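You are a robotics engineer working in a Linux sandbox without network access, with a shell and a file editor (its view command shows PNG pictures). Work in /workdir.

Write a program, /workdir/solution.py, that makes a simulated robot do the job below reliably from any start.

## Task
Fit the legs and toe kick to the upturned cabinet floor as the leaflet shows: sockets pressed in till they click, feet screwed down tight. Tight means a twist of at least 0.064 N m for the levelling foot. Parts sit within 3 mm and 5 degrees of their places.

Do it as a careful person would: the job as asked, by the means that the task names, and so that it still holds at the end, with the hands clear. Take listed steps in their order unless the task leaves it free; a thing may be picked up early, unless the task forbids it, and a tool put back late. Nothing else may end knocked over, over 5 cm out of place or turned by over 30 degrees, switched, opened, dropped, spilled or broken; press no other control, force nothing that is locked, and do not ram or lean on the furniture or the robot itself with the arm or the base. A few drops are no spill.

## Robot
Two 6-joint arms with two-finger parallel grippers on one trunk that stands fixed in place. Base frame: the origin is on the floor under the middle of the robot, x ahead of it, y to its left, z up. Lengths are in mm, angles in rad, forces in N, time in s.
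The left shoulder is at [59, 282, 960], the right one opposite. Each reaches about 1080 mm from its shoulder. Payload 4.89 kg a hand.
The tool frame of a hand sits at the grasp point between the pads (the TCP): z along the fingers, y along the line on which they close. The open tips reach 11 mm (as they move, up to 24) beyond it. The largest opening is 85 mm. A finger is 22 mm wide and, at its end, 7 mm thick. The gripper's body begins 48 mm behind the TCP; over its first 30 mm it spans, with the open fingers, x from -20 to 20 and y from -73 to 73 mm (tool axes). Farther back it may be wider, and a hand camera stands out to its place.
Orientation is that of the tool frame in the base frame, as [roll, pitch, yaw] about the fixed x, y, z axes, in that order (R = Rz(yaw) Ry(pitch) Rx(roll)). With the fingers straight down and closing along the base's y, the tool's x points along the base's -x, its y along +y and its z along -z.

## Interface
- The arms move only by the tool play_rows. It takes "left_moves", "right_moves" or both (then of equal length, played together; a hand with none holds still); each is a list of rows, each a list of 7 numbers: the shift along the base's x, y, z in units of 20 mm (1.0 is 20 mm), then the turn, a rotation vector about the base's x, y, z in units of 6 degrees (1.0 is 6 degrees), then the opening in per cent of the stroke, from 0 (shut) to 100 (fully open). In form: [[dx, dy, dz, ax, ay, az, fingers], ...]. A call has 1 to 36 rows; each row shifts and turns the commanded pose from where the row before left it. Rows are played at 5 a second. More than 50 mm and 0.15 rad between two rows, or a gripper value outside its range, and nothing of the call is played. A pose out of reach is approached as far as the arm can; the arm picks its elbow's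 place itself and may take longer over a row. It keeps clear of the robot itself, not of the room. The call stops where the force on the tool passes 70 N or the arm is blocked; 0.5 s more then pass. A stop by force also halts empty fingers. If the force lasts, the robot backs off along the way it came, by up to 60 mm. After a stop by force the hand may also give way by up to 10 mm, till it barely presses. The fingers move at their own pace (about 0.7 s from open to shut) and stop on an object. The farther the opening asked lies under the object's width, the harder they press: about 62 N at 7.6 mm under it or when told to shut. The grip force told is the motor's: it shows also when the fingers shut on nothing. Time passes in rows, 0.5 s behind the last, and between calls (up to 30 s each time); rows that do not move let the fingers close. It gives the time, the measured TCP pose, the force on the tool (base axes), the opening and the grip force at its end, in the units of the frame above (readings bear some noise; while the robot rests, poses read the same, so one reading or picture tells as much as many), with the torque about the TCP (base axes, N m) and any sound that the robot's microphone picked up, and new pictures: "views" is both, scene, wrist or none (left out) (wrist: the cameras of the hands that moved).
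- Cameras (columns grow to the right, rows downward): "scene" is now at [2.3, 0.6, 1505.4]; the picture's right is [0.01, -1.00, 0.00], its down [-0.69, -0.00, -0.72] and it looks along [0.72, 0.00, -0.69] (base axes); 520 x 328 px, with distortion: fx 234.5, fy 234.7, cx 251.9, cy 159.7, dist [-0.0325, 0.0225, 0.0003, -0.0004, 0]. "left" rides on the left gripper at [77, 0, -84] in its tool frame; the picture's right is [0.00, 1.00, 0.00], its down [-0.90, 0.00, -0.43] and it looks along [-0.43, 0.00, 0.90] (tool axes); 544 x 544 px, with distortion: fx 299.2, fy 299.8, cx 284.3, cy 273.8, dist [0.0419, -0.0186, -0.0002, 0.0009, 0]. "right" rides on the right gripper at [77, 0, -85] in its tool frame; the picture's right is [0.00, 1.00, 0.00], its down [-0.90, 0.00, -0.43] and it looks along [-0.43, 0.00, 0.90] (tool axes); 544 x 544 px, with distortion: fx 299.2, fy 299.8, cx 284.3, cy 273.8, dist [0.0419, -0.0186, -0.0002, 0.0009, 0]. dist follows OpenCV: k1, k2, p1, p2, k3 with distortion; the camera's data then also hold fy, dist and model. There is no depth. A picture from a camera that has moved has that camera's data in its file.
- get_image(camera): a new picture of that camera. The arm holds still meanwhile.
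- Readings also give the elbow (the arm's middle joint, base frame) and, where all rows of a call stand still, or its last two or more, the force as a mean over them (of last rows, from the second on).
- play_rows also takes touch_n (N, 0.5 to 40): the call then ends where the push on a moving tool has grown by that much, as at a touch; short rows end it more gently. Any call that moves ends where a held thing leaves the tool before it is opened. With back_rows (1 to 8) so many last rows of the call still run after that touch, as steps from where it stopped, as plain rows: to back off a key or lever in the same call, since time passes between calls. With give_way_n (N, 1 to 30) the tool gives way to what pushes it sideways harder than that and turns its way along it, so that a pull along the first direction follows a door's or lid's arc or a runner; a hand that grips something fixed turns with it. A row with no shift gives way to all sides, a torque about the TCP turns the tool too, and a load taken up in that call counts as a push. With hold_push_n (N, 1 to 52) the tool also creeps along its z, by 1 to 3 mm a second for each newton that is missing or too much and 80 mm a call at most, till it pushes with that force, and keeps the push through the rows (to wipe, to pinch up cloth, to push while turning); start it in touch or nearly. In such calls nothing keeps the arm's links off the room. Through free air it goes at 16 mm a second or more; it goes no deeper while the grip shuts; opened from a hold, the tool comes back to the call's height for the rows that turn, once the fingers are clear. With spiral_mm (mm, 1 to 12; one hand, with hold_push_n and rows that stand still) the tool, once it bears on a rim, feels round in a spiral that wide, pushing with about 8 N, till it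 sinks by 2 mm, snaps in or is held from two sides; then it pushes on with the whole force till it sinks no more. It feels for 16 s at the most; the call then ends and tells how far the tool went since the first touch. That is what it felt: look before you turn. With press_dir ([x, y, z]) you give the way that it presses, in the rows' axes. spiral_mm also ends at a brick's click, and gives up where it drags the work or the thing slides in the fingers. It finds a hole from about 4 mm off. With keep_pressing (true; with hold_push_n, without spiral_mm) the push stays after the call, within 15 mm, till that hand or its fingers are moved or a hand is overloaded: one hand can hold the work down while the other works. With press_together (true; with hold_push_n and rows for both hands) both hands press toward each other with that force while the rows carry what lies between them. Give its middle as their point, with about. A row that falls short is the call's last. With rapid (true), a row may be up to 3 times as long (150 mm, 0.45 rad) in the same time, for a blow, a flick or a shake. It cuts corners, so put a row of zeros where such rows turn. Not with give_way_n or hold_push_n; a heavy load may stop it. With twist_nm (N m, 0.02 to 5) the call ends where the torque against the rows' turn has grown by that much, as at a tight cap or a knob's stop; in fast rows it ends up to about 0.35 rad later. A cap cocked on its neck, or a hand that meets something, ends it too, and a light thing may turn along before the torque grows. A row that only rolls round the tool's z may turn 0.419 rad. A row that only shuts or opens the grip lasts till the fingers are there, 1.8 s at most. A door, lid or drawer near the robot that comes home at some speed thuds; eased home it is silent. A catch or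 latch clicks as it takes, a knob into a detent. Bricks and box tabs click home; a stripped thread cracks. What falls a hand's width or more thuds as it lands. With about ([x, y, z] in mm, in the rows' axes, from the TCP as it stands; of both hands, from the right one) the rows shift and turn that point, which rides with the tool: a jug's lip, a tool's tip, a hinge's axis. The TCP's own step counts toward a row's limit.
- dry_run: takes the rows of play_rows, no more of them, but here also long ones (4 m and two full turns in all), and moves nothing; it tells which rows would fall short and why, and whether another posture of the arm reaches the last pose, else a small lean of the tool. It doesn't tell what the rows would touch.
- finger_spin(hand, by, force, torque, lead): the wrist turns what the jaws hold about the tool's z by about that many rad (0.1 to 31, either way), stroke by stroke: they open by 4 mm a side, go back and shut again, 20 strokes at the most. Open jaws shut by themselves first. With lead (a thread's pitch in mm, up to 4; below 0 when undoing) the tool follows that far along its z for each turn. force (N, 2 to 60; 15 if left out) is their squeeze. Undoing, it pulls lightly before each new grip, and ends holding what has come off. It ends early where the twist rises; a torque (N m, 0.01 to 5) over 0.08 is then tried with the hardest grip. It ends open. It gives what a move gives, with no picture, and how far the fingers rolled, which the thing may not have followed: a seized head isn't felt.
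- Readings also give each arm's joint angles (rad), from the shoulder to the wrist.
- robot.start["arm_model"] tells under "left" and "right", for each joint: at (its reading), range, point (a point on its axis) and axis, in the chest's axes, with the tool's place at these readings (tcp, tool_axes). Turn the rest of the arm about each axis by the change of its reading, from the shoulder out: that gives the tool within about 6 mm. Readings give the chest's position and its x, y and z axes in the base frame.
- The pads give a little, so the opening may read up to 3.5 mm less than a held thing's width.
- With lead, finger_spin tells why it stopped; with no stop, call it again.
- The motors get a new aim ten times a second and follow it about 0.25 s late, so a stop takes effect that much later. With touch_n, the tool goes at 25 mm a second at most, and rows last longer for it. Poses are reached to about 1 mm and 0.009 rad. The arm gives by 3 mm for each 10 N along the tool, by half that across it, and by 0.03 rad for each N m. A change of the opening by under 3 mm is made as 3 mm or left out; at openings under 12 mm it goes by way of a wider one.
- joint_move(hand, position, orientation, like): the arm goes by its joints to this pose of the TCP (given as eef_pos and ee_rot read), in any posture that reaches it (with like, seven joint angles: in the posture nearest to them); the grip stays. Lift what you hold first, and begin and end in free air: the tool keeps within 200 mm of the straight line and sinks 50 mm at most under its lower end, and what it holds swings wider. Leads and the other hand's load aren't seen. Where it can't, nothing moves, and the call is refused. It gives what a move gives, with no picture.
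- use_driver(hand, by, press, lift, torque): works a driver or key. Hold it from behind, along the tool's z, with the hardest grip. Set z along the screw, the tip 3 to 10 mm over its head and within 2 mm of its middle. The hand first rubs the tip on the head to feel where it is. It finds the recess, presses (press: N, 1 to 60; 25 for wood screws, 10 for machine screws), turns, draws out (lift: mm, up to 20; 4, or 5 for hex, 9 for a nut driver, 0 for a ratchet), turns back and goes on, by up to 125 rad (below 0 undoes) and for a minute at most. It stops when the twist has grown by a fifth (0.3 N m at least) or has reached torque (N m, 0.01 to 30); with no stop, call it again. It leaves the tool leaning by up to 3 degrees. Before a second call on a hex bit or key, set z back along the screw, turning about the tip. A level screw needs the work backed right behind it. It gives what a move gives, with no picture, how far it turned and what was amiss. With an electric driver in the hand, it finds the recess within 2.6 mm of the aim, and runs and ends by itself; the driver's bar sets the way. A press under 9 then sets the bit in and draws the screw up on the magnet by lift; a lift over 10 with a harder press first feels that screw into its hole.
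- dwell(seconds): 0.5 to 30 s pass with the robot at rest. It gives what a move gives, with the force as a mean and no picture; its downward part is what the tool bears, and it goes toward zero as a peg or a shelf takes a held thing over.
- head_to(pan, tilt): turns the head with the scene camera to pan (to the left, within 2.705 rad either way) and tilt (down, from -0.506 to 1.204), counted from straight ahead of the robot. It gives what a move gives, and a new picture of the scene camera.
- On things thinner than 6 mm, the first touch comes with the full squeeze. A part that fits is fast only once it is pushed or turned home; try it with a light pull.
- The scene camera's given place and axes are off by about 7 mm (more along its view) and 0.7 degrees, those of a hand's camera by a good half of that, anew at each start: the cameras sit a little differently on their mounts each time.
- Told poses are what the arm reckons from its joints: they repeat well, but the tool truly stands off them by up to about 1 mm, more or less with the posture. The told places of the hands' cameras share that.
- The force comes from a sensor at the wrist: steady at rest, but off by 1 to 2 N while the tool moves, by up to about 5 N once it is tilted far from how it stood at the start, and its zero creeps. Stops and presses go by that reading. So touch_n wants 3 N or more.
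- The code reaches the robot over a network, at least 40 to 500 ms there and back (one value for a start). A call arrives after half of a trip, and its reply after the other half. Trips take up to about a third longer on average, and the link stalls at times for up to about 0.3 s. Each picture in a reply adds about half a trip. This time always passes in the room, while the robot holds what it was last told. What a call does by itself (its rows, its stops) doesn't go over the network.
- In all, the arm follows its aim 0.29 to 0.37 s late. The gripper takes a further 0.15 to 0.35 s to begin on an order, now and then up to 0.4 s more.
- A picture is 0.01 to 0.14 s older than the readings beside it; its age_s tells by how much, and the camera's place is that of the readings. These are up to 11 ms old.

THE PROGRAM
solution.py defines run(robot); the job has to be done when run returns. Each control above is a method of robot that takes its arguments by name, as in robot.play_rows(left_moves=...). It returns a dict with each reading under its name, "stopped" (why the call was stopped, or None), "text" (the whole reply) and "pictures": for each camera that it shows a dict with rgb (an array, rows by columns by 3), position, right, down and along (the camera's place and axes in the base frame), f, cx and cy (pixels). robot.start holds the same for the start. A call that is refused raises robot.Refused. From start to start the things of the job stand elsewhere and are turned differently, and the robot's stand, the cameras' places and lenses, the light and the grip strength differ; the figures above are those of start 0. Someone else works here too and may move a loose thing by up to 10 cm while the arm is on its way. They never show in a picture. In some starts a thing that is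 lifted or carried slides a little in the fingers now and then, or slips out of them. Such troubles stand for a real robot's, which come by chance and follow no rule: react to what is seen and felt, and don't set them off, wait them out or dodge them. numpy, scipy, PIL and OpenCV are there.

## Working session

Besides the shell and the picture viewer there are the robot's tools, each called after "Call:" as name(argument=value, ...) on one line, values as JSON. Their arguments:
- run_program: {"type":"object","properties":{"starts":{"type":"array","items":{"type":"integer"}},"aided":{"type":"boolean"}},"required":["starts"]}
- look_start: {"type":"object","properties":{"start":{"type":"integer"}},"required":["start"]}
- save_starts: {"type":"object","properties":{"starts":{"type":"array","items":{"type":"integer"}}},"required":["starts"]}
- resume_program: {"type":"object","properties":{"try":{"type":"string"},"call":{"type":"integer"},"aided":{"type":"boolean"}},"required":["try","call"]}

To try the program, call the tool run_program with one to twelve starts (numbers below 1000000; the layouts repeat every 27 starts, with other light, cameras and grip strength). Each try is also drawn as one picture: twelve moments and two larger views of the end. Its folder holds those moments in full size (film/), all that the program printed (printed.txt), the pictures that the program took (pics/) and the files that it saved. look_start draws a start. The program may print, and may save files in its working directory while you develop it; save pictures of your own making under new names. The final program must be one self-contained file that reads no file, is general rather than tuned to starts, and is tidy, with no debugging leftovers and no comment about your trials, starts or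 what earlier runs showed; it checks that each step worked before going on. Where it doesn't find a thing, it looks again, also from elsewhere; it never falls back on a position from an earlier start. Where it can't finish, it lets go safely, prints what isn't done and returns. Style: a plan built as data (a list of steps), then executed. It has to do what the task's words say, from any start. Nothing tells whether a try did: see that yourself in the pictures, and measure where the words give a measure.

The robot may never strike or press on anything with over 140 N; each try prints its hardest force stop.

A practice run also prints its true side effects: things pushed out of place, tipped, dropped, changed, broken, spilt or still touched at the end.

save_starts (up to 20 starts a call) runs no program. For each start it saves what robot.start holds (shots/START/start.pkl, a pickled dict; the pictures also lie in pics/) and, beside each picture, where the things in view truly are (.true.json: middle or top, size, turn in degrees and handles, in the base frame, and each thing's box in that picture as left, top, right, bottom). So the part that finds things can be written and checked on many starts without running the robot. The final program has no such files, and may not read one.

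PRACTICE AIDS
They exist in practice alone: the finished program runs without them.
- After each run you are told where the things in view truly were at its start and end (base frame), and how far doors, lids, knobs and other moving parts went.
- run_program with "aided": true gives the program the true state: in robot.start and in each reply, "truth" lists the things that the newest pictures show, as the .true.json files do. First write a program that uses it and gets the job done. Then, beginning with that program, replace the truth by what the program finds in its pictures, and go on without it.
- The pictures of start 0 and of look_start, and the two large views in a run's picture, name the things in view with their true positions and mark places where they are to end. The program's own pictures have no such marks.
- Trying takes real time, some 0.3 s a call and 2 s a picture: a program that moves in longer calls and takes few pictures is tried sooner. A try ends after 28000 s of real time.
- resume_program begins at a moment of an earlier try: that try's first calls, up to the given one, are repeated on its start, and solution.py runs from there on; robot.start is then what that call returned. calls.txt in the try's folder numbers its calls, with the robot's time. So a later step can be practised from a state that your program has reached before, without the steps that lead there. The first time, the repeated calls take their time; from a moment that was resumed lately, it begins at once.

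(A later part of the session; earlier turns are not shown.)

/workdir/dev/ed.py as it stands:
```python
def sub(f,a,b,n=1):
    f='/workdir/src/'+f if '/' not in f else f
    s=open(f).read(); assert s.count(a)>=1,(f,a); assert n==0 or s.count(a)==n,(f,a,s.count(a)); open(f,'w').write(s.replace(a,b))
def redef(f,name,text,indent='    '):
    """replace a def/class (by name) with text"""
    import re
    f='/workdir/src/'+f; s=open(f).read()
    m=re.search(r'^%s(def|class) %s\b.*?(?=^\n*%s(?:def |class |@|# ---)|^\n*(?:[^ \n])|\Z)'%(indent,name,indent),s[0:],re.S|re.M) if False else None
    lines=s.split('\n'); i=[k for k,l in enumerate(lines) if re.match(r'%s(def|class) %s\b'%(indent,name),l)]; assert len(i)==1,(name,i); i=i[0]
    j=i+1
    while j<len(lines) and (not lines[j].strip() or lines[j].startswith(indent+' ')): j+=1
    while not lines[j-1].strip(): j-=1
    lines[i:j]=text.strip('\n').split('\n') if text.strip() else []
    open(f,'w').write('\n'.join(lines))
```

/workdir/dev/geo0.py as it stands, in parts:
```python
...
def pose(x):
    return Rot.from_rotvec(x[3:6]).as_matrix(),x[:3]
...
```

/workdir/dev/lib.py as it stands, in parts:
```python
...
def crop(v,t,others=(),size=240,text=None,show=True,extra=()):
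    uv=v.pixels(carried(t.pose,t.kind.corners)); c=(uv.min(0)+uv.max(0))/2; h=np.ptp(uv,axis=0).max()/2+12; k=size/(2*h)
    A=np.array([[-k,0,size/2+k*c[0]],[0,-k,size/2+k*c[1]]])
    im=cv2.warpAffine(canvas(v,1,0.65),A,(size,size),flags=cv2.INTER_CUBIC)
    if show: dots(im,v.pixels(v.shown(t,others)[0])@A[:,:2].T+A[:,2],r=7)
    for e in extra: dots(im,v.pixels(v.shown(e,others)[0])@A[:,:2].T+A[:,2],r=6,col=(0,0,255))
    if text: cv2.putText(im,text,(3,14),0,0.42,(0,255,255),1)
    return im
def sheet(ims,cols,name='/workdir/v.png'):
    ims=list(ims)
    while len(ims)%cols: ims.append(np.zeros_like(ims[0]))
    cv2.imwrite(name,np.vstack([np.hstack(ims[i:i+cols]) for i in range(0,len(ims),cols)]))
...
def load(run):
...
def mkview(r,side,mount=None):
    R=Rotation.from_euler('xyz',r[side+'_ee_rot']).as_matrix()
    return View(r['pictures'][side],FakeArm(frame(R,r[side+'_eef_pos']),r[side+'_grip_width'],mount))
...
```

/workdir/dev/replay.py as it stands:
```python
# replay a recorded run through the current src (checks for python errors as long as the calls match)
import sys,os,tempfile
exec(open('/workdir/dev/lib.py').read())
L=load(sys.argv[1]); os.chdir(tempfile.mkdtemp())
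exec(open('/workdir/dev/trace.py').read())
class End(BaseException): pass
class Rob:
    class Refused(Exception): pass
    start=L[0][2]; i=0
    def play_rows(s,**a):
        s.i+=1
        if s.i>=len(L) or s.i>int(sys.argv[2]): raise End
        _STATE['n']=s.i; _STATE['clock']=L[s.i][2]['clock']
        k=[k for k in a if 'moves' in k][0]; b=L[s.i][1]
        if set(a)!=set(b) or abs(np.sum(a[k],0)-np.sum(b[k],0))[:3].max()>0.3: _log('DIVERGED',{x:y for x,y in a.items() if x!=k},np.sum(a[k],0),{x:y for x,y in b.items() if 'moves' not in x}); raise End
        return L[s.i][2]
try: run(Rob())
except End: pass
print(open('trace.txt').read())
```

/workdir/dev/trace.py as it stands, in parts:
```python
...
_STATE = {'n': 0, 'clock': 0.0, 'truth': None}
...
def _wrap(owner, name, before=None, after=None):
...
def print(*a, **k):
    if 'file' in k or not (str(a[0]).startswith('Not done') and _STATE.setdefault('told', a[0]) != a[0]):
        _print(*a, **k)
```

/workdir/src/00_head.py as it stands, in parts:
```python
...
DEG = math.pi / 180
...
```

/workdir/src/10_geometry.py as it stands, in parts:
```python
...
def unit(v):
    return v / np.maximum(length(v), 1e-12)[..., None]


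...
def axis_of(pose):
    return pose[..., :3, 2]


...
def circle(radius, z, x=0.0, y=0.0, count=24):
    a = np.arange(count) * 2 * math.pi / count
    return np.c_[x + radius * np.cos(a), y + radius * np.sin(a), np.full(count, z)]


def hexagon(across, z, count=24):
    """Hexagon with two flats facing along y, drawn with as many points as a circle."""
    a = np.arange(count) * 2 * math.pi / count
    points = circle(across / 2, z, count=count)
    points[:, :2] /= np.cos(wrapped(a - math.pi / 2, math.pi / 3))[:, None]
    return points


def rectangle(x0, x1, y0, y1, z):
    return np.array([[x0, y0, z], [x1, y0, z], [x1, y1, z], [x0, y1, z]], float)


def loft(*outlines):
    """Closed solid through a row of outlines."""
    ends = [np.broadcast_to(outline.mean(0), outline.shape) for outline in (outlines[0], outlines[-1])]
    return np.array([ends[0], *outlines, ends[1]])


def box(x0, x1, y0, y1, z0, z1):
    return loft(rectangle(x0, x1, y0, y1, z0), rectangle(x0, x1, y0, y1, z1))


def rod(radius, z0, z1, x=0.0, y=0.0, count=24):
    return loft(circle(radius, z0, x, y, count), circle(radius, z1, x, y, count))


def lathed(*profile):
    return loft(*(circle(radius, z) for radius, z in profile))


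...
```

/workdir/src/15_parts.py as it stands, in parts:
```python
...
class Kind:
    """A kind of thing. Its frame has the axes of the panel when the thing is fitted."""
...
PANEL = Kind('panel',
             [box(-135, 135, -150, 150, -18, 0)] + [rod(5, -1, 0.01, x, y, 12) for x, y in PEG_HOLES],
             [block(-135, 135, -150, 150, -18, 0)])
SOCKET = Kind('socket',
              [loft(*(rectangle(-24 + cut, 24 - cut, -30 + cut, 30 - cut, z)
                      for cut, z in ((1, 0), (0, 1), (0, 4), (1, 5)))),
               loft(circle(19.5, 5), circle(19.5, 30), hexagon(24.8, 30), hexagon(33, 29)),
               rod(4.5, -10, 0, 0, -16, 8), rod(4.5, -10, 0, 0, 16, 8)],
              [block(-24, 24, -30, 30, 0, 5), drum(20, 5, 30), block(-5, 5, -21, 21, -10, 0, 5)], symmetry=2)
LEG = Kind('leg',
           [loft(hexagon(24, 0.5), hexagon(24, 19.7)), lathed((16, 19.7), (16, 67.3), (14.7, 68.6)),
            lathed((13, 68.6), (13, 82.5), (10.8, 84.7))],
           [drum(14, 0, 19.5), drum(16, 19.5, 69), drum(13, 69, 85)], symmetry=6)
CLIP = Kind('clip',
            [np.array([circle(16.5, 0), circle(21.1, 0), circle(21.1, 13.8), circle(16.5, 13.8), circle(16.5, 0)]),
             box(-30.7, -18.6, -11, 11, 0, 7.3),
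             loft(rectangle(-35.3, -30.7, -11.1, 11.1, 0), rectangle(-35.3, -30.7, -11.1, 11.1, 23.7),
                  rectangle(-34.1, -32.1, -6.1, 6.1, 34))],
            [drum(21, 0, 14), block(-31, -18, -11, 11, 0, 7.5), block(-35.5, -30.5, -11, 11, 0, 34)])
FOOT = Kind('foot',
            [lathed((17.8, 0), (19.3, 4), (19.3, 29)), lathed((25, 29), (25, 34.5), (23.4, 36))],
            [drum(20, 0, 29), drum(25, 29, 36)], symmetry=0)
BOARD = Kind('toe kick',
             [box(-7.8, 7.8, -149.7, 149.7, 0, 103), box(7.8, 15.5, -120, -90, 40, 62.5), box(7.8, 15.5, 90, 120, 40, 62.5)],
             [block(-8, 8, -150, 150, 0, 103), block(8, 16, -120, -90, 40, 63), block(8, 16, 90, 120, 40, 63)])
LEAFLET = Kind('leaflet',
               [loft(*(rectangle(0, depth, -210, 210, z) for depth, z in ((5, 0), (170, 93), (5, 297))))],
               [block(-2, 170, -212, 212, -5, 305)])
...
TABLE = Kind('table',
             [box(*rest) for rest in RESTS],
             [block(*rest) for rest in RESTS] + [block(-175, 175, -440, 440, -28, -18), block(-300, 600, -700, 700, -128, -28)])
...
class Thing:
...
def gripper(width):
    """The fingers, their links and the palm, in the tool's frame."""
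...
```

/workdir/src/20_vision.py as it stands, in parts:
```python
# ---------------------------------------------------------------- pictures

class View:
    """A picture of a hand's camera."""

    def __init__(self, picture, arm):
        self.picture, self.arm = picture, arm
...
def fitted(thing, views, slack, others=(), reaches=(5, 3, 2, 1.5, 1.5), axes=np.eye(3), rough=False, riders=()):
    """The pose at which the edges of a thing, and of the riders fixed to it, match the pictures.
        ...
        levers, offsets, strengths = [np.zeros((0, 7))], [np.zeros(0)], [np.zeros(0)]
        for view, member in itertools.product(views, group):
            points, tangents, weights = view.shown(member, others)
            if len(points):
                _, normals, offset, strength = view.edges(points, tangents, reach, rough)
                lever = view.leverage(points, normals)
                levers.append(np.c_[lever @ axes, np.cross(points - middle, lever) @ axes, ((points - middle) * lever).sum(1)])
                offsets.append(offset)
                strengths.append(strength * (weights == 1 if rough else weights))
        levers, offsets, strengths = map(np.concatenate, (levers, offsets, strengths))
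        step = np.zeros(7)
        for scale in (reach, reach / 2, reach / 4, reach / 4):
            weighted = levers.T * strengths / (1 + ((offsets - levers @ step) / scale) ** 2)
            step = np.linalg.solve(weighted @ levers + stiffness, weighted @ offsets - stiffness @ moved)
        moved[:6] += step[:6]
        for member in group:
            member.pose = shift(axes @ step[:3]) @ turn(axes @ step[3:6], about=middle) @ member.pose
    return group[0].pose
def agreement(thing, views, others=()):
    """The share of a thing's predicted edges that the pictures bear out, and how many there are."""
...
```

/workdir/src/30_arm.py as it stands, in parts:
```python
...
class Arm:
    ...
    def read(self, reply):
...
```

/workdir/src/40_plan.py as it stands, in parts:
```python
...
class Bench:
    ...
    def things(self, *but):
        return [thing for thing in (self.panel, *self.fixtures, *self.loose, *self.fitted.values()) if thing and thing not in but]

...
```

```bash
cd /workdir; p(){ echo "--- $1 $2"; sed -n "$2p" runs/012_start$1/trace.txt | cut -c1-190; }; p 2 23,44; p 8 64,100; p 5 24,34; p 5 84,100; p 7 51,60
```

```text
--- 2 23,44
      foot (603.6 -385.2 749.3 y-0.9 t0.2) 0.67 unexpl []
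[22 72] == press in the rear right socket
[22 72]   pick right socket (660.1 205.7 759.8 y-0.1 t0.5) lean 1 w 36.0 cost 1.6 
[24 110]   behold socket [-0.4 -0.6 -0.1] [ 0.5  0.  -0. ] merit 0.57 local (-115.0 224.3 -8.2 y-0.0 t0.0)
[29 120]   lifted w 38.7
[30 124]   gauge [ 0.5  0.3 -1.6] [0.1 0.1 0.3] merit 0.53
[30 124]   track [-0.6 -0.6 -0.1] [-0.  0.  0.] merit 0.84 n 79
[31 126]   lined up lean 0 part (95.0 -105.0 0.0 y-0.0 t0.0)
[32 128]   lower short 8.2 F [-0.2  0.9  1.5] stopped in row 6 (ri 
[33 130]     play 0 {'hold_push_n': 10, 'press_dir': [0, 0, -1]} z 807.5 F [-1.4 -0.6  9.5] Tz 0.05 w 38.7  
[35 148]     play 0 {'hold_push_n': 12, 'press_dir': [0, 0, -1], 'spiral_mm': 3} z 807.4 F [-1.7  1.6  7.7] Tz -0.01 w 38.7  
[36 149]   insert False [2.7 2.3 8.1] [ 0.  -0.2 -0.1]
[38 152]   gauge [ 0.3  0.2 -0.6] [0.2 0.1 5.8] merit 0.53
[38 152]   track [-1.1  0.7  0.1] [-0.  -0.  -0.3] merit 0.84 n 80
[39 154]   lined up lean 0 part (95.0 -105.0 0.0 y0.0 t0.0)
[40 156]   lower short 6.6 F [0.5 1.  0.4] stopped in row 6 (ri 
[41 159]     play 0 {'hold_push_n': 48.0, 'press_dir': [0, 0, -1]} z 796.9 F [-11.2  -3.7  46.9] Tz 0.02 w 38.7  snap
[44 162]   insert True [ 1.   0.2 -3.3] [ 0.1 -0.4  0.2]
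[46 165]   track [-0.4 -0.2 -0.2] [-0.   0.  -0.2] merit 0.86 n 90
[46 165]   behold socket [ 0.5  0.2 -1.8] [ 0.  -0.   0.2] merit 0.59 local (95.5 -104.8 -1.8 y0.2 t0.0)
[46 165]   accepted
[46 165] == press in the rear left socket
--- 8 64,100
[69 218]   pick left socket (750.8 249.4 760.2 y179.9 t1.2) lean 1 w 36.0 cost 1.4 
[71 228]   behold socket [ 0.2 -0.1 -0.1] [ 0.2 -1.2  0.5] merit 0.66 local (-23.1 319.0 -7.9 y-179.5 t0.1)
[76 238]   lifted w 38.9
[77 242]   gauge [ 0.6 -0.3 -0.5] [ 0.1  0.3 -0.9] merit 0.71
[77 242]   track [ 1.9 -0.4 -0.2] [ 0.  -0.   0.1] merit 0.69 n 62
[78 244]   lined up lean 0 part (-20.0 105.0 -0.0 y180.0 t0.0)
[79 246]   lower short 8.8 F [-0.7  0.4  1.5] stopped in row 6 (le 
[80 248]     play 0 {'hold_push_n': 10, 'press_dir': [0, 0, -1]} z 806.8 F [-2.   1.4  8.7] Tz -0.02 w 38.9  
[82 266]     play 0 {'hold_push_n': 12, 'press_dir': [0, 0, -1], 'spiral_mm': 3} z 807.0 F [-2.  -0.6  6.4] Tz 0.03 w 38.9  
[83 267]   insert False [3.1 2.2 9. ] [-0.2 -0.2  0. ]
[85 271]   gauge [ 0.  -0.  -0.4] [ 0.3  0.5 -6.5] merit 0.68
[85 271]   track [0.4 0.7 0. ] [-0.   0.  -0.2] merit 0.69 n 67
[86 273]   lined up lean 1 part (-20.0 105.0 0.0 y180.0 t0.0)
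[87 275]   lower short 7.7 F [-0.3 -0.8  0.2] stopped in row 6 (le 
[88 278]     play 0 {'hold_push_n': 48.0, 'press_dir': [0, 0, -1]} z 795.2 F [-9.2  2.8 47.5] Tz -0.17 w 38.9  snap
[90 280]   insert True [ 1.  -0.6 -3. ] [-0.4 -0.2 -0. ]
[92 284]   track [-0.4  0.2  0.3] [-0.  -0.  -0.2] merit 0.86 n 161
[92 284]   behold socket [ 0.4 -0.1 -1. ] [ 0.  -0.1  0.2] merit 0.74 local (-19.6 104.9 -1.0 y-179.8 t0.1)
[92 284]   accepted
[92 284] == put in the rear left leg
[92 284]   pick right leg (817.9 -483.2 750.3 y-18.4 t0.3) lean 10 w 32.0 cost 1.4 
[94 293]   behold leg [-0.1  0.3  0.1] [ 0.2  0.2 -2.4] merit 0.75 local (44.7 -413.3 -17.9 y-20.5 t0.1)
[99 304]   lifted w 32.0
[100 310]   gauge [0.7 1.1 0. ] [ 2.1 -3.8  3. ] merit 0.49
[100 310]   track [-1.2  0.6 -0.5] [0. 0. 0.] merit 0.87 n 67
[100 310]   !! line_up Setback the leg cannot be set down as it is held 
[100 310]   RECOVER the leg cannot be set down as it is held
[101 315]   gauge [-0.6 -0.6  1.1] [-1.8  1.7 -0.5] merit 0.70
[101 315]   track [-0.3 -0.1  0.2] [-0.1 -0.   0. ] merit 0.81 n 46
[102 318]   lined up lean 8 part (-90.0 0.0 -0.5 y-0.0 t0.0)
[103 320]   lower short 1.8 F [-0.4  0.1  1.3] stopped in row 7 (ri 
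[105 324]   track [-0.  -0.  -0.1] [ 0.1 -0.2 -0.1] merit 0.89 n 194
[105 324]   behold leg [ 0.5 -0.3  0. ] [-0.   0.1 -2.5] merit 0.73 local (-89.5 -0.3 -0.5 y-2.5 t0.1)
[105 324]   pick left leg (684.6 -68.6 767.1 y-2.9 t0.0) lean 10 w 32.0 cost 1.1 
[107 334]   behold leg [ 2.1 -1.2  0.1] [0.  0.  2.9] merit 0.75 local (-87.4 -1.5 -0.4 y0.4 t0.1)
[112 344]   lifted w 32.0
[113 348]   gauge [-1.1  0.   3.7] [-2.2 -4.6 -1.3] merit 0.52
--- 5 24,34
[22 81] == press in the rear right socket
[22 81]   pick right socket (711.4 153.7 760.0 y-0.0 t0.4) lean 10 w 36.0 cost 1.6 
[24 120]   behold socket [-0.4  2.2 -0.1] [ 0.3  0.2 -0.1] merit 0.61 local (-114.8 227.1 -8.0 y-0.0 t0.0)
[27 127]   !! pick_up Setback the fingers met something on their way to a socket 
[27 127]   RECOVER the fingers met something on their way to a socket
[27 127]   look_around [711. 156. 770.]
[32 144]   track [-0.1  0.1  0. ] [-0.  -0.1  0. ] merit 0.93 n 815
[32 144]   loose socket (800.6 153.6 760.6 y179.8 t1.1) 0.72; socket (815.7 238.7 760.0 y133.9 t1.2) 0.73; socket (728.1 244.7 760.0 y98.7 t0.5) 0.71; socket (709.6 124.7 760.0 y-177.8 t0.5)
[32 144]   pick right socket (709.6 124.7 760.0 y-177.8 t0.5) lean 10 w 36.0 cost 1.6 
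[34 159]   behold socket [-0.3  2.3 -0.1] [ 0.5 -0.1 -0.4] merit 0.57 local (-116.3 198.2 -7.9 y-178.2 t0.1)
[39 170]   lifted w 38.8
--- 5 84,100
[96 316] == put in the rear left leg
[96 316]   pick right leg (740.3 -389.9 749.7 y27.9 t0.3) lean 20 w 32.0 cost 2.1 
[98 326]   behold leg [0.8 0.3 0.1] [ 0.3 -0.1  2.7] merit 0.71 local (-85.1 -317.6 -17.9 y30.4 t0.1)
[103 337]   lifted w 31.2
[104 342]   gauge [0.6 1.7 0.5] [-0.5 -4.9 60.8] merit 0.48
[104 342]   track [ 0.8  2.2 -0.8] [-0.1  0.   0.2] merit 0.66 n 61
[104 342]   !! line_up Setback the leg cannot be set down as it is held 
[104 342]   RECOVER the leg cannot be set down as it is held
[105 346]   gauge [-0.3 -0.7  0.3] [-0.7  4.1 57.8] merit 0.65
[105 346]   track [-0.6  0.1  0.4] [-0.2 -0.2 -0.1] merit 0.69 n 26
[106 350]   lined up lean 19 part (-90.0 -0.0 -0.5 y180.0 t0.0)
[107 352]   lower short 1.5 F [-0.7  0.1  1.3] stopped in row 7 (ri 
[109 356]   track [-0.6 -0.4  0.2] [ 0.1 -0.1 -0.1] merit 0.83 n 191
[109 356]   behold leg [ 0.9  1.1 -0. ] [ 0.1  0.2 -0.4] merit 0.72 local (-89.1 1.1 -0.5 y179.6 t0.2)
[109 356]   pick left leg (735.2 -68.9 766.9 y179.9 t0.0) lean 10 w 32.0 cost 1.6 
[111 366]   behold leg [ 0.6 -2.4  0. ] [0.  0.  1.1] merit 0.73 local (-88.6 -1.3 -0.5 y-179.3 t0.2)
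[116 377]   lifted w 31.6
--- 7 51,60
[56 192] == press in the front right socket
[56 192]   pick right socket (660.2 250.5 759.7 y0.3 t0.8) lean 10 w 36.0 cost 1.6 
[58 203]   behold socket [-1.1 -2.2 -0.1] [ 0.7  0.5 -0.5] merit 0.60 local (-113.6 318.2 -8.1 y-0.6 t0.0)
[61 209]   !! pick_up Setback the fingers met something on their way to a socket 
[61 209]   RECOVER the fingers met something on their way to a socket
[61 209]   look_around [659. 248. 770.]
[66 226]   track [-0.3  0.8  0. ] [-0.  -0.1  0. ] merit 0.88 n 513
[66 226]   loose toe kick (774.6 336.0 749.9 y-89.9 t0.1) 0.77; socket (749.5 251.0 759.8 y-0.1 t1.0) 0.64; socket (654.0 281.4 759.3 y2.4 t1.0) 0.66; unexpl []
[66 226]   pick right socket (654.0 281.4 759.3 y2.4 t1.0) lean 9 w 36.0 cost 1.8 
[68 241]   behold socket [ 0.2 -2.7 -0. ] [ 0.4 -0.9 -0.6] merit 0.63 local (-118.1 348.0 -8.3 y1.5 t0.0)
```

```bash
cd /workdir; cat >> dev/trace.py <<'EOF'


def _case(what, job, arm, thing, extra=None):
    import pickle
    with open('cases.pkl', 'ab') as f:
        pickle.dump(dict(what=what, n=_STATE['n'], side=arm.name, mount=arm.mount, wood=arm.wood, kind=thing.kind.name, pose=thing.pose.copy(), extra=extra,
                         panel=job.bench.panel.pose.copy(), fitted=[(k.name, p, t.pose.copy()) for (k, p), t in job.bench.fitted.items()],
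                         others=[(t.kind.name, t.pose.copy()) for t in job.bench.things(thing)]), f)


_wrap(Job, 'gauge', lambda s, arm: _case('gauge', s, arm, arm.load()))
_wrap(Job, 'behold', lambda s, arm, part, *a: _case('behold', s, arm, part, a))
_wrap(Job, 'pick_up', lambda s, t: _case('pick', s, t.arm, t.part, (t.tool, t.width)))
EOF
cat >> dev/replay.py <<'EOF'
import shutil
if len(sys.argv)>3: shutil.copy('cases.pkl',f'/workdir/runs/{sys.argv[1]}/cases.pkl')
EOF
cat >> dev/lib.py <<'EOF'
KK={k.name:k for k in (SOCKET,LEG,CLIP,FOOT,BOARD,LEAFLET,TABLE,PANEL)}
def cases(run,what=None,kind=None,L=None):
    L=L or load(run); out=[]
    with open(f'/workdir/runs/{run}/cases.pkl','rb') as f:
        while True:
            try: c=pickle.load(f)
            except EOFError: break
            if what and c['what']!=what or kind and c['kind']!=kind: continue
            c['thing']=Thing(KK[c['kind']],c['pose']); c['others']=[Thing(KK[n],p) for n,p in c['others']]; c['run']=run
            r=L[c['n']][2]; c['reply']=r
            if c['side'] in r['pictures']: c['view']=mkview(r,c['side'],c['mount']); c['view'].arm.wood=c['wood']
            out.append(c)
    return out
EOF
time (printf "%s\n" 0 2 5 7 8 14 | OMP_NUM_THREADS=1 xargs -P2 -I{} sh -c 'python dev/replay.py 012_start{} 999 save 2>&1 | grep -v "^$" | tail -1 | cut -c1-150'); ls -la runs/012_*/cases.pkl
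```

```text
[336 1077]   accepted
[325 950]   accepted
_Abort
_Abort
_Abort
_Abort
-rw-r--r-- 1 agent agent 358157 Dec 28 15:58 runs/012_start0/cases.pkl
-rw-r--r-- 1 agent agent 326735 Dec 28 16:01 runs/012_start14/cases.pkl
-rw-r--r-- 1 agent agent 393051 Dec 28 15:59 runs/012_start2/cases.pkl
-rw-r--r-- 1 agent agent 328602 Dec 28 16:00 runs/012_start5/cases.pkl
-rw-r--r-- 1 agent agent 312050 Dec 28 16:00 runs/012_start7/cases.pkl
-rw-r--r-- 1 agent agent 329906 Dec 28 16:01 runs/012_start8/cases.pkl
real	4m23.888s
user	8m27.596s
sys	0m3.900s
```

```bash
cd /workdir; cat > dev/gs.sh <<'EOF'
#!/bin/bash
# gs.sh RUNNO kind : one line per carry
for d in /workdir/runs/$1_start*; do awk -v k="$2" -v d=${d##*start} '
/ pick /{on=($0 ~ " pick [a-z]+ " k); if(on){ if(line)print line; match($0,/lean [0-9]+/); line=d" "$1" "substr($4,1,1)" "substr($0,RSTART+5,RLENGTH-5) (($0~/REST/)?"R":"")}}
/==/{on=0}
on&&/ gauge /{s=$0; sub(/.*gauge /,"",s); gsub(/ +/," ",s); sub(/merit /,"",s); line=line" G"s}
on&&/ lined /{line=line" >"$6}
on&&/ lower /{line=line" sh"$5}
on&&/ insert /{s=$0; sub(/.*insert /,"",s); gsub(/ +/," ",s); sub(/\] \[.*/,"]",s); line=line" "s}
on&&/!!/{line=line" !!"}
END{if(line)print line}' $d/trace.txt; done
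EOF
chmod +x dev/gs.sh; for k in leg clip foot; do echo == $k; dev/gs.sh 012 $k; done
```

```text
== leg
0 [82 r 30 G[ 0.4 0.1 -0.1] [-0.7 -0.6 -0.4] 0.59 >30 sh17.1 True [1.2 0.7 1.5]
0 [98 r 10 G[-0.2 1. 0.9] [-0.9 -2. 59.1] 0.66 >8 sh2.8 True [-0.5 0.1 2.8]
0 [109 r 10 G[0.1 0.1 1.1] [-0. -2.1 0. ] 0.67 >8 sh2.5 True [ 0.1 -0. 2.5]
0 [120 r 10 G[-0.3 0.8 2. ] [-0.5 -3.8 59.8] 0.60 >7 sh19.7 True [-2.8 -1. 3.1]
14 [112 l 20 G[-0.1 -1.3 0.8] [-0.1 -1.5 -1.6] 0.57 >19 sh1.8 True [0.2 0.6 1.8]
14 [123 r 0 G[ 0.2 -0.9 0.9] [-0.6 -0.9 -1.7] 0.65 >1 sh17.2 True [-0.1 -0.1 1.5]
14 [137 r 10 G[-0.3 -0.3 1.2] [ 0.9 -2.4 20.7] 0.63 >8 sh21.5 True [ 0.3 -0.8 2.6]
14 [152 r 0 G[ 0.8 -0.4 -0.4] [-0.3 -0.6 -3.1] 0.71 >1 sh1.4 True [ 0.1 -0.3 1.4]
2 [91 r 20 G[0.8 1.7 0.6] [-0. -1.9 62.8] 0.65 >18 sh1.7 True [0.5 0.5 1.7]
2 [103 r 0 G[ 1.3 0.4 -0.4] [-0.3 -1.8 6.1] 0.48 >2 sh1.3 True [0.4 0.4 1.3]
2 [114 r 0 G[-0.3 0.7 0.2] [ 0.2 -0.4 -5.4] 0.59 >1 sh0.8 True [0.6 0. 0.8]
2 [125 r 30R G[ 1.9 -0.9 -1. ] [-1. 0.6 -0.3] 0.75 >30 sh-0.6
2 [136 r 41 G[-3.7 -0. -0.1] [ 0.2 1.9 60.4] 0.69 >52 sh17.7 True [-0.9 0.1 2.1]
5 [96 r 20 G[0.6 1.7 0.5] [-0.5 -4.9 60.8] 0.48 !! G[-0.3 -0.7 0.3] [-0.7 4.1 57.8] 0.65 >19 sh1.5
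5 [109 l 10 G[-0.5 0.2 0.9] [-0.4 0. 0.2] 0.71 >10 sh0.6 True [ 0.3 -0.1 0.6]
5 [121 r 10 G[0.5 0.7 0.6] [-0.6 -0.5 0.7] 0.63 >9 sh1.0 True [0.6 0.4 1. ]
5 [133 r 10 G[-1. 0.5 2.6] [-0.4 -2.9 59.2] 0.53 >7 sh6.0 True [-0.4 0.2 3.1]
5 [146 r 31R G[ 0.5 -0.1 0.2] [ 29.5 -50.1 -0.4] 0.65 >30 sh-0.3
5 [157 r 40 G[ 0.1 1.7 -0. ] [ 1.6 -1.3 -1.4] 0.56 >48 sh2.1 True [-0. 0.4 2.1]
7 [96 r 10 G[-0.7 -0.2 2.4] [ 0.7 -3.6 1.6] 0.51 >6 sh19.4 True [-3.5 -0.3 3.1]
7 [113 r 0 G[ 0.5 -1.1 -0.2] [-0.3 -0.5 57.4] 0.68 >1 sh0.4 True [ 0.4 -0.1 0.4]
7 [124 r 0 G[ 0.1 -0.6 0.1] [-0. -0.6 1.3] 0.64 >1 sh0.8 True [-0.3 -0. 0.8]
7 [135 r 1 G[ 0.6 -1.3 -0.7] [-0.2 -0.7 59.1] 0.66 >1 sh0.7 True [0.2 0. 0.7]
8 [92 r 10 G[0.7 1.1 0. ] [ 2.1 -3.8 3. ] 0.49 !! G[-0.6 -0.6 1.1] [-1.8 1.7 -0.5] 0.70 >8 sh1.8
8 [105 l 10 G[-1.1 0. 3.7] [-2.2 -4.6 -1.3] 0.52 >5 sh9.9 True [-1.5 2.5 3.9]
8 [121 r 0 G[-0.5 0.1 2.5] [-1.9 -1.9 50.4] 0.57 >3 sh19.6 True [-0.2 3. 3.5]
8 [136 r 0 G[-0.9 -0.3 2.5] [ 1.1 -2.6 2.8] 0.63 >3 sh6.6 True [-0.6 -0.3 3.5]
8 [151 r 1 G[0.4 0. 1.1] [ 0.8 -4.3 -1.3] 0.48 >4 sh9.2 True [-0.9 -0.8 3.2]
== clip
0 [135 l 10 G[-0.2 -1.1 0.1] [-0.5 0.1 -0.7] 0.80 >10 sh0.4 True [-0.3 -0. 0.4]
0 [147 l 10 G[ 0.8 -0.5 0. ] [ 0.3 -0.2 -0. ] 0.87 >10 sh-0.2 True [ 1. 0. -0.2]
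14 [163 l 10 G[ 0.1 -1.4 0.7] [-0.4 0.3 -0.1] 0.77 >10 sh0.4 True [-0.3 -0.1 0.4]
14 [175 l 10 G[ 0.6 -2.1 -0.5] [-0.4 0.2 0.8] 0.77 >10 sh0.2 True [ 0.1 -0.1 0.2]
2 [148 l 10 G[ 0.6 2. -0.1] [ 0. -0.1 1.9] 0.85 >10 sh0.3 True [ 0.4 -0.1 0.3]
2 [160 l 10 G[ 1. 0.7 -0.6] [ 0.1 0.3 -0.5] 0.80 >10 sh-0.4 True [ 0.3 -0.4 -0.4]
5 [168 l 20 G[0.1 0. 0.2] [-0.4 -0.3 1.1] 0.81 >20 sh0.6 True [ 0.3 -0. 0.6]
5 [180 l 10 G[1. 0.1 0.3] [-0.1 0.1 -0. ] 0.88 >10 sh-0.2 True [-0.1 -0.4 -0.2]
7 [146 l 10 G[-0.8 1.1 -0.6] [0.5 0.4 0.9] 0.77 >10 sh-0.2 True [ 0.1 0.3 -0.2]
7 [158 l 0 G[0. 1. 0.1] [ 0.5 0.1 -2.2] 0.83 >1 sh0.5 True [0. 0. 0.5]
8 [166 l 10 G[ 0.1 -0.3 -0.6] [-0.1 -0.1 -0.4] 0.84 >10 sh0.1 True [ 0.1 -0.2 0.1]
8 [178 l 11 G[ 1. 0.4 -0.3] [-0.1 0.1 0.1] 0.83 >30 sh-0.1 True [ 0. -0. -0.1]
== foot
0 [158 l 11 G[-1.2 -0.6 0.3] [ 0.4 1.2 -4.5] 0.66 >11 sh0.3 True [-0.6 -0.4 0.3]
0 [169 r 9 G[-0.4 -0.2 1. ] [-0.3 0.2 3. ] 0.67 >10 sh0.8 True [-0.2 -0.3 0.8]
0 [181 r 11 G[-0.3 0.5 0.3] [0.3 0.4 3.6] 0.63 >10 sh-0.5 True [ 0.2 0.2 -0.5]
0 [192 r 9 G[-0.4 0.7 0.4] [ 0.5 0.5 -1.4] 0.57 >10 sh0.5 True [-0.4 1. 0.5]
14 [186 l 10 G[-1.5 -0.5 1. ] [ 0.5 0.1 -3.6] 0.65 >10 sh1.3 True [ 0.7 -0.1 1.3]
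14 [197 r 10 G[-0.2 0.3 0.6] [0.5 0.5 1.2] 0.65 >11 sh0.2 True [-0.2 -0.2 0.2]
14 [209 r 12 !!
14 [219 r 9 G[-0.5 0.4 0.5] [0.7 0.3 2.2] 0.64 >10 sh0.3 True [-0.1 0.2 0.3]
14 [230 r 7 G[-0.5 0.1 -0.4] [ 0.4 -0.7 5.2] 0.70 >29 sh0.6 True [-0.3 0.1 0.6]
2 [171 l 10 G[ 1.6 0.1 -0.3] [-2.9 -0.3 -0.2] 0.55 >7 sh0.1 True [-0.1 -0.7 0.1]
2 [182 r 0 G[ 0.2 -0.6 -0.1] [-0.3 1.4 4.4] 0.51 >1 sh-0.5 True [-0.6 0.1 -0.5]
2 [194 r 1 G[-0.5 0.3 0.4] [-0.2 0.8 0.7] 0.59 >1 sh-0.6 True [-0.3 0. -0.6]
2 [205 r 2 !!
2 [210 r 2 G[-0.6 0.9 -0.2] [ 0. 1.3 -1.9] 0.55 >1 sh0.4 True [-0.2 -0.1 0.4]
5 [191 l 20 G[-0.5 0.5 1.1] [ 0.6 0.5 -2.5] 0.62 >21 sh-0.1 True [-0.1 0.5 -0.1]
5 [202 r 10 G[-0.4 0.9 1.4] [-0.5 0.7 1.2] 0.55 >10 sh0.0 True [ 0.2 -0.1 0. ]
5 [214 r 9 G[-0.8 1.4 0.8] [ 0.3 0.8 -0.1] 0.54 >11 sh0.1 True [0.1 0.3 0.1]
5 [225 r 1 G[-0.5 1. 0.1] [-0.4 1.3 -1.7] 0.54 >1 sh0.0 True [-0.6 0.1 0. ]
7 [169 r 9 G[-0.9 -0.6 0.3] [0. 0.3 5.8] 0.68 >10 sh-0.0 True [ 0.5 0.3 -0. ]
7 [181 r 1 G[-0.6 -0.6 -0. ] [0. 0.7 1.3] 0.62 >1 sh-0.5 True [-0.2 -0.8 -0.5]
7 [192 r 2 G[-1. -0. -0.6] [-1.2 0.7 -4. ] 0.60 >1 sh-1.0 True [-0. -0.3 -1. ]
7 [203 r 1 G[-0.9 -0. -0.1] [ 0.1 0.6 -0.8] 0.61 >1 sh-0.8 True [-0.8 -0. -0.8]
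8 [189 r 19 G[-0.8 0.5 0.5] [ 0.4 0.4 13. ] 0.70 >20 sh-0.4 True [-0.1 -0.3 -0.4]
8 [201 r 1 G[-0.7 0. 0.2] [-0.1 0.8 2.4] 0.63 >1 sh-0.0 True [-0.3 -0.2 -0. ]
8 [212 r 0 G[-0.9 0.9 0.8] [ 0.7 1.3 -4.7] 0.63 >1 sh-0.2 True [-0.4 0.5 -0.2]
8 [223 r 11 G[-0.9 0.2 -0.2] [-0.1 -0.2 4.4] 0.71 >30 sh0.4 True [-0.2 -0.1 0.4]
```

```bash
cd /workdir; cat > dev/u3.py <<'EOF'
exec(open('/workdir/dev/lib.py').read())
ims=[]
for run,n in (('012_start8',100),('012_start8',113),('012_start0',128),('012_start7',104)):
    cs=[c for c in cases(run,'gauge','leg') if abs(c['n']-n)<=4]; c=cs[0]; v=c['view']
    ims+=[crop(v,c['thing'],c['others'],size=400,text=f"{run} {c['n']} prior"),crop(v,c['thing'],c['others'],size=400,show=False)]
sheet(ims,4)
EOF
python dev/u3.py
```

```text
(no output)
```

View /workdir/v.png

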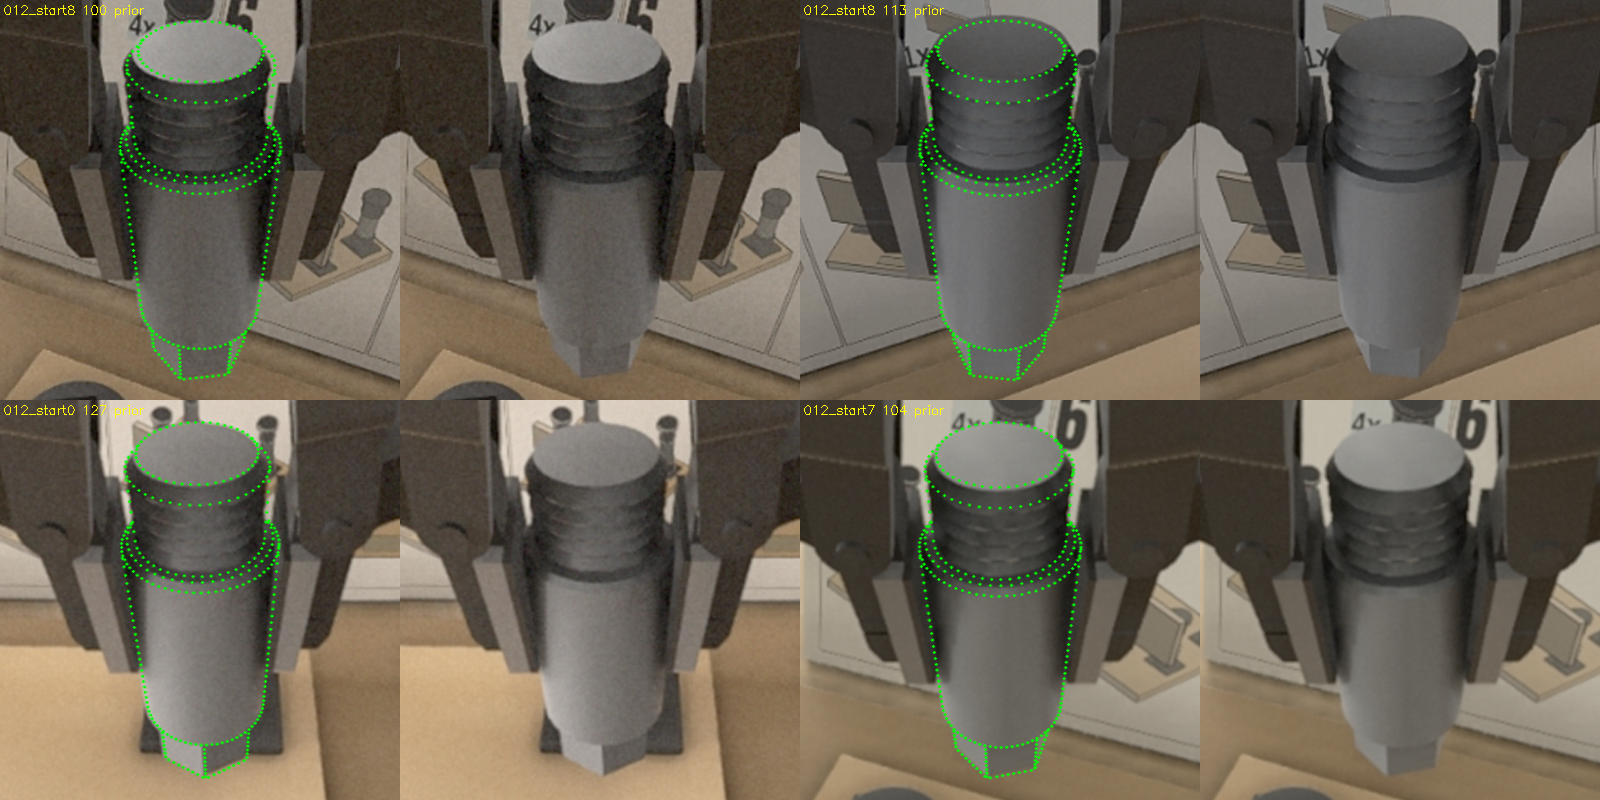

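```bash
cd /workdir; python - <<'EOF'
exec(open('/workdir/dev/ed.py').read())
f='20_vision.py'
sub(f,'''                strengths.append(strength * (weights == 1 if rough else weights))
''','''                strength = strength * (weights == 1 if rough else weights)
                strengths.append(strength * min(1, INDEPENDENT / (strength.sum() + 1)))
''')
sub(f,'''# ---------------------------------------------------------------- pictures

''','''# ---------------------------------------------------------------- pictures

INDEPENDENT = 30    # the edge points of a thing in one picture err together, and count as no more than so many


''')
EOF
cat > dev/u4.py <<'EOF'
# tune model dimensions on the close views
exec(open('/workdir/dev/lib.py').read())
name=sys.argv[1]
def mk(p):
    if name=='leg': return Kind('leg',[loft(hexagon(p['af'],p['z0']),hexagon(p['af'],p['z1'])),lathed((p['r'],p['z1']),(p['r'],p['z2']),(p['r2'],p['z3'])),lathed((p['rt'],p['z3']),(p['rt'],p['z4']),(p['r5'],p['z5']))],LEG.blocks,6)
    if name=='socket': return Kind('socket',[loft(*(rectangle(-p['x']+cut,p['x']-cut,-p['y']+cut,p['y']-cut,z) for cut,z in ((p['c'],0),(0,p['c']),(0,p['h']-p['c']),(p['c'],p['h'])))),
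               loft(circle(p['r'],p['h']),circle(p['r'],p['z']),hexagon(p['af'],p['z']),hexagon(33,p['z']-1)),rod(4.5,-10,0,0,-16,8),rod(4.5,-10,0,0,16,8)],SOCKET.blocks,2)
    if name=='foot': return Kind('foot',[lathed((p['r0'],p['z0']),(p['r'],p['z1']),(p['r'],p['z2'])),lathed((p['R'],p['z2']),(p['R'],p['z3']),(p['R2'],p['z4']))],FOOT.blocks,0)
P={'leg':dict(af=24,z0=.5,z1=19.7,r=16,z2=67.3,r2=14.7,z3=68.6,rt=13,z4=82.5,r5=10.8,z5=84.7),
   'socket':dict(x=24,y=30,c=1,h=5,r=19.5,z=30,af=24.8),
   'foot':dict(r0=17.8,z0=0,r=19.3,z1=4,z2=29,R=25,z3=34.5,R2=23.4,z4=36)}[name]
C=[]
for s in (0,2,5,7,8,14):
    cs=[c for c in cases(f'012_start{s}',None,name) if c['what']!='pick' and 'view' in c]
    C+=[c for c in cs if c['what']=='gauge'][:3]+[c for c in cs if c['what']=='behold' and not c['extra']][:2]
def fit(K,c,pose,reaches):
    t=Thing(K,pose); v=c['view']
    if c['what']=='gauge':
        cl=v.gripper.pose[:3,1]; ac=unit(np.cross(cl,axis_of(pose))); axes=np.c_[ac,cl,np.cross(ac,cl)]; sl=[.4,.6,.6,.5*DEG,.3*DEG,8*DEG]
    else: axes=np.eye(3); sl=[3,3,.3,.3*DEG,.3*DEG,8*DEG]
    t.pose=fitted(t,[v],sl,[],reaches,axes); return t,agreement(t,[v],[])[0]
K=mk(P)
for c in C:
    t,m=fit(K,c,c['pose'],(6,4,3,2,1.5)); c['m']=m; c['p2']=t.pose
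C=[c for c in C if c['m']>0.45]
def score(p):
    K=mk(p); r=[fit(K,c,c['p2'],(1.5,))[1] for c in C]; g=np.array([c['what']=='gauge' for c in C]); return np.mean(r),np.mean(np.array(r)[g])
best=score(P); print(len(C),best,flush=True)
for step in (0.4,0.2,0.2):
    for k in P:
        for d in (step,-step):
            n=0
            while n<4:
                Q={**P,k:round(P[k]+d,2)}; s=score(Q)
                if s[0]>best[0]+0.0007: P,best,n=Q,s,n+1
                else: break
            if n: break
    print(P,np.round(best,3),flush=True)
EOF
export OMP_NUM_THREADS=1; (python dev/u4.py leg > /tmp/leg.txt 2>&1 & (python dev/u4.py socket > /tmp/socket.txt 2>&1; python dev/u4.py foot > /tmp/foot.txt 2>&1); wait); cat /tmp/leg.txt /tmp/socket.txt /tmp/foot.txt
```

```text
30 (np.float64(0.6492691481969369), np.float64(0.6012625336905082))
{'af': 23.6, 'z0': 0.9, 'z1': 19.7, 'r': 16, 'z2': 67.3, 'r2': 14.7, 'z3': 69.8, 'rt': 13, 'z4': 82.1, 'r5': 11.2, 'z5': 84.7} [0.68 0.64]
{'af': 23.8, 'z0': 1.1, 'z1': 19.7, 'r': 16, 'z2': 67.3, 'r2': 15.3, 'z3': 69.8, 'rt': 12.8, 'z4': 82.1, 'r5': 11.2, 'z5': 84.7} [0.7  0.66]
{'af': 23.8, 'z0': 1.1, 'z1': 19.7, 'r': 16, 'z2': 67.3, 'r2': 15.3, 'z3': 69.4, 'rt': 12.8, 'z4': 82.1, 'r5': 11.2, 'z5': 84.7} [0.7  0.67]
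27 (np.float64(0.6025246902788105), np.float64(0.5580235897772303))
{'x': 23.6, 'y': 29.6, 'c': 0.6, 'h': 5.4, 'r': 19.5, 'z': 30, 'af': 24.4} [0.62 0.58]
{'x': 23.4, 'y': 29.6, 'c': 0.4, 'h': 5.4, 'r': 19.3, 'z': 30, 'af': 24.4} [0.63 0.6 ]
{'x': 23.4, 'y': 29.6, 'c': 0.4, 'h': 5.4, 'r': 19.3, 'z': 30, 'af': 24.4} [0.63 0.6 ]
29 (np.float64(0.6577520850676664), np.float64(0.6186023941401757))
{'r0': 18.6, 'z0': 0, 'r': 19.3, 'z1': 4, 'z2': 29, 'R': 25, 'z3': 34.5, 'R2': 23.4, 'z4': 36} [0.71 0.69]
{'r0': 18.6, 'z0': 0, 'r': 19.5, 'z1': 4, 'z2': 29.2, 'R': 25, 'z3': 34.3, 'R2': 23.6, 'z4': 36} [0.72 0.7 ]
{'r0': 18.6, 'z0': 0, 'r': 19.5, 'z1': 4, 'z2': 29.2, 'R': 25, 'z3': 34.3, 'R2': 23.6, 'z4': 36} [0.72 0.7 ]
```

```bash
cd /workdir; python - <<'EOF'
exec(open('/workdir/dev/ed.py').read())
f='15_parts.py'
sub(f,'''[loft(*(rectangle(-24 + cut, 24 - cut, -30 + cut, 30 - cut, z)
                      for cut, z in ((1, 0), (0, 1), (0, 4), (1, 5)))),
               loft(circle(19.5, 5), circle(19.5, 30), hexagon(24.8, 30), hexagon(33, 29)),''','''[box(-23.4, 23.4, -29.5, 29.5, 0.2, 5.2),
               loft(circle(19.3, 5.2), circle(19.3, 30), hexagon(24.4, 30), hexagon(33, 29)),''')
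sub(f,'''[loft(hexagon(24, 0.5), hexagon(24, 19.7)), lathed((16, 19.7), (16, 67.3), (14.7, 68.6)),
            lathed((13, 68.6), (13, 82.5), (10.8, 84.7))],''','''[loft(hexagon(23.8, 0.8), hexagon(23.8, 19.7)), lathed((16, 19.7), (16, 67.3), (15.2, 69.3)),
            lathed((12.8, 69.3), (12.8, 82.1), (11.2, 84.7))],''')
sub(f,"[lathed((17.8, 0), (19.3, 4), (19.3, 29)), lathed((25, 29), (25, 34.5), (23.4, 36))]","[lathed((18.6, 0), (19.5, 4), (19.5, 29.2)), lathed((25, 29.2), (25, 34.3), (23.6, 36))]")
EOF
cat > dev/u5.py <<'EOF'
exec(open('/workdir/dev/lib.py').read())
for s in (0,2,5,7,8,14):
    out={'left':[],'right':[]}
    for c in cases(f'012_start{s}','gauge'):
        if c['kind']=='toe kick': continue
        v=c['view']; t=c['thing']; T=v.gripper.pose; cl=T[:3,1]; ac=unit(np.cross(cl,axis_of(t.pose))); axes=np.c_[ac,cl,np.cross(ac,cl)]
        t2=Thing(t.kind,fitted(t,[v],[1,1,.5,.5*DEG,.3*DEG,8*DEG],[],(8,6,4,3,2,1.5),axes))
        out[c['side']].append('%s%s%.2f'%(c['kind'][0],(T[:3,:3].T@(t2.middle-t.middle)).round(1)[:2],agreement(t2,[v])[0]))
    for k in out: print(s,k[0],' '.join(out[k]).replace('  ',' ').replace('[ ','['))
EOF
python dev/u5.py
```

```text
0 l s[0.2 -1. ]0.62 s[-1.2 -0.4]0.50 s[0.1 -0.9]0.65 c[-0.4 -0.8]0.79 c[-0.2 -0.8]0.86 f[-0.3 -1.1]0.76
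0 r s[0. 0.4]0.57 l[0. 0.3]0.55 l[0.2 0.7]0.71 l[-0.1 0.3]0.74 l[0. 0.4]0.72 f[-0.8 0. ]0.71 f[-0.4 0.3]0.74 f[-0.4 0.5]0.65
2 l s[1.7 0.8]0.41 s[0.5 1.5]0.62 s[0.3 1.4]0.59 c[-0.  1.7]0.83 c[1.5 -0.1]0.80 f[-0.4 1.6]0.73
2 r s[0.6 0.2]0.52 s[0.2 0.1]0.52 l[-0.8 0.8]0.66 l[-0.3 0.4]0.59 l[0.3 0.5]0.72 l[0.1 0.1]0.68 l[0.5 0.4]0.60 f[-0.9 -0.2]0.62 f[-0.3 0.2]0.63 f[0. 0.7]0.61
5 l s[-0.1 -0.4]0.63 s[-0.2 -0.1]0.60 l[-0.1 0.3]0.65 c[-0.3 -0.1]0.82 c[-0.1 1. ]0.88 f[-0.8 0. ]0.67
5 r s[0.6 1. ]0.48 s[0.4 0.4]0.54 l[0.3 1.3]0.62 l[-0.4 -0.2]0.42 l[-0.4 1.1]0.65 l[0.1 1.2]0.67 l[-0.1 0.4]0.64 l[0.3 1.4]0.60 f[-0.8 0.9]0.45 f[-0.4 1. ]0.62 f[-0.  0.9]0.61
7 l s[-1.5 1.3]0.43 s[-0.2 0.2]0.59 c[1. 0.9]0.75 c[-0.4 0.7]0.71
7 r s[0.1 0.9]0.54 s[-0.1 0.9]0.60 l[0.1 0. ]0.74 l[-0.5 -0.7]0.74 l[0.1 -0.6]0.71 l[-0.3 -0.7]0.69 f[0.2 -0.3]0.75 f[-0. -0.6]0.73 f[0.3 0.8]0.71 f[0.1 -0.6]0.72
8 l s[-0. -0.5]0.58 s[-0.2 0.3]0.63 s[0.2 0. ]0.60 l[-0.4 -0.2]0.62 c[0.3 -0.1]0.80 c[0.9 0.4]0.80
8 r s[0.3 0.7]0.57 s[0.2 0.8]0.62 l[0. 0.6]0.76 l[-0.3 -0.1]0.49 l[0.1 0.7]0.69 l[0.7 0.4]0.75 l[0.1 -0. ]0.74 f[-0.4 0.6]0.79 f[0.1 0. ]0.71 f[-0.2 0.4]0.74 f[0.4 0.2]0.71
14 l s[-0.1 -0.9]0.61 s[-0.8 -0.9]0.62 s[-0.3 -1.3]0.50 l[-0.4 -1.6]0.69 c[-1.3 -1. ]0.78 c[-1.4 -1.5]0.68 f[-0.5 -1.4]0.71
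14 r s[0.7 -0.1]0.56 l[-0.1 -0.4]0.73 l[0.5 -0.4]0.64 l[-0. -0.3]0.71 f[-0.6 0.1]0.74 f[-0.2 0. ]0.69 f[0.4 0.1]0.62
```

```bash
cd /workdir; cat > dev/u6.py <<'EOF'
exec(open('/workdir/dev/lib.py').read())
ims=[]
for s in (0,2,5,7,8):
    for c in cases(f'012_start{s}','gauge'):
        if c['kind']=='toe kick': continue
        v=c['view']; t=c['thing']; T=v.gripper.pose; cl=T[:3,1]; ac=unit(np.cross(cl,axis_of(t.pose))); axes=np.c_[ac,cl,np.cross(ac,cl)]
        t2=Thing(t.kind,fitted(t,[v],[1,1,.5,.5*DEG,.3*DEG,8*DEG],[],(8,6,4,3,2,1.5),axes)); m=agreement(t2,[v])[0]
        if m<0.505: ims+=[crop(v,t2,[],size=380,text=f"{s} {c['n']} {m:.2f}")]
sheet(ims,4)
EOF
python dev/u6.py
```

```text
(no output)
```

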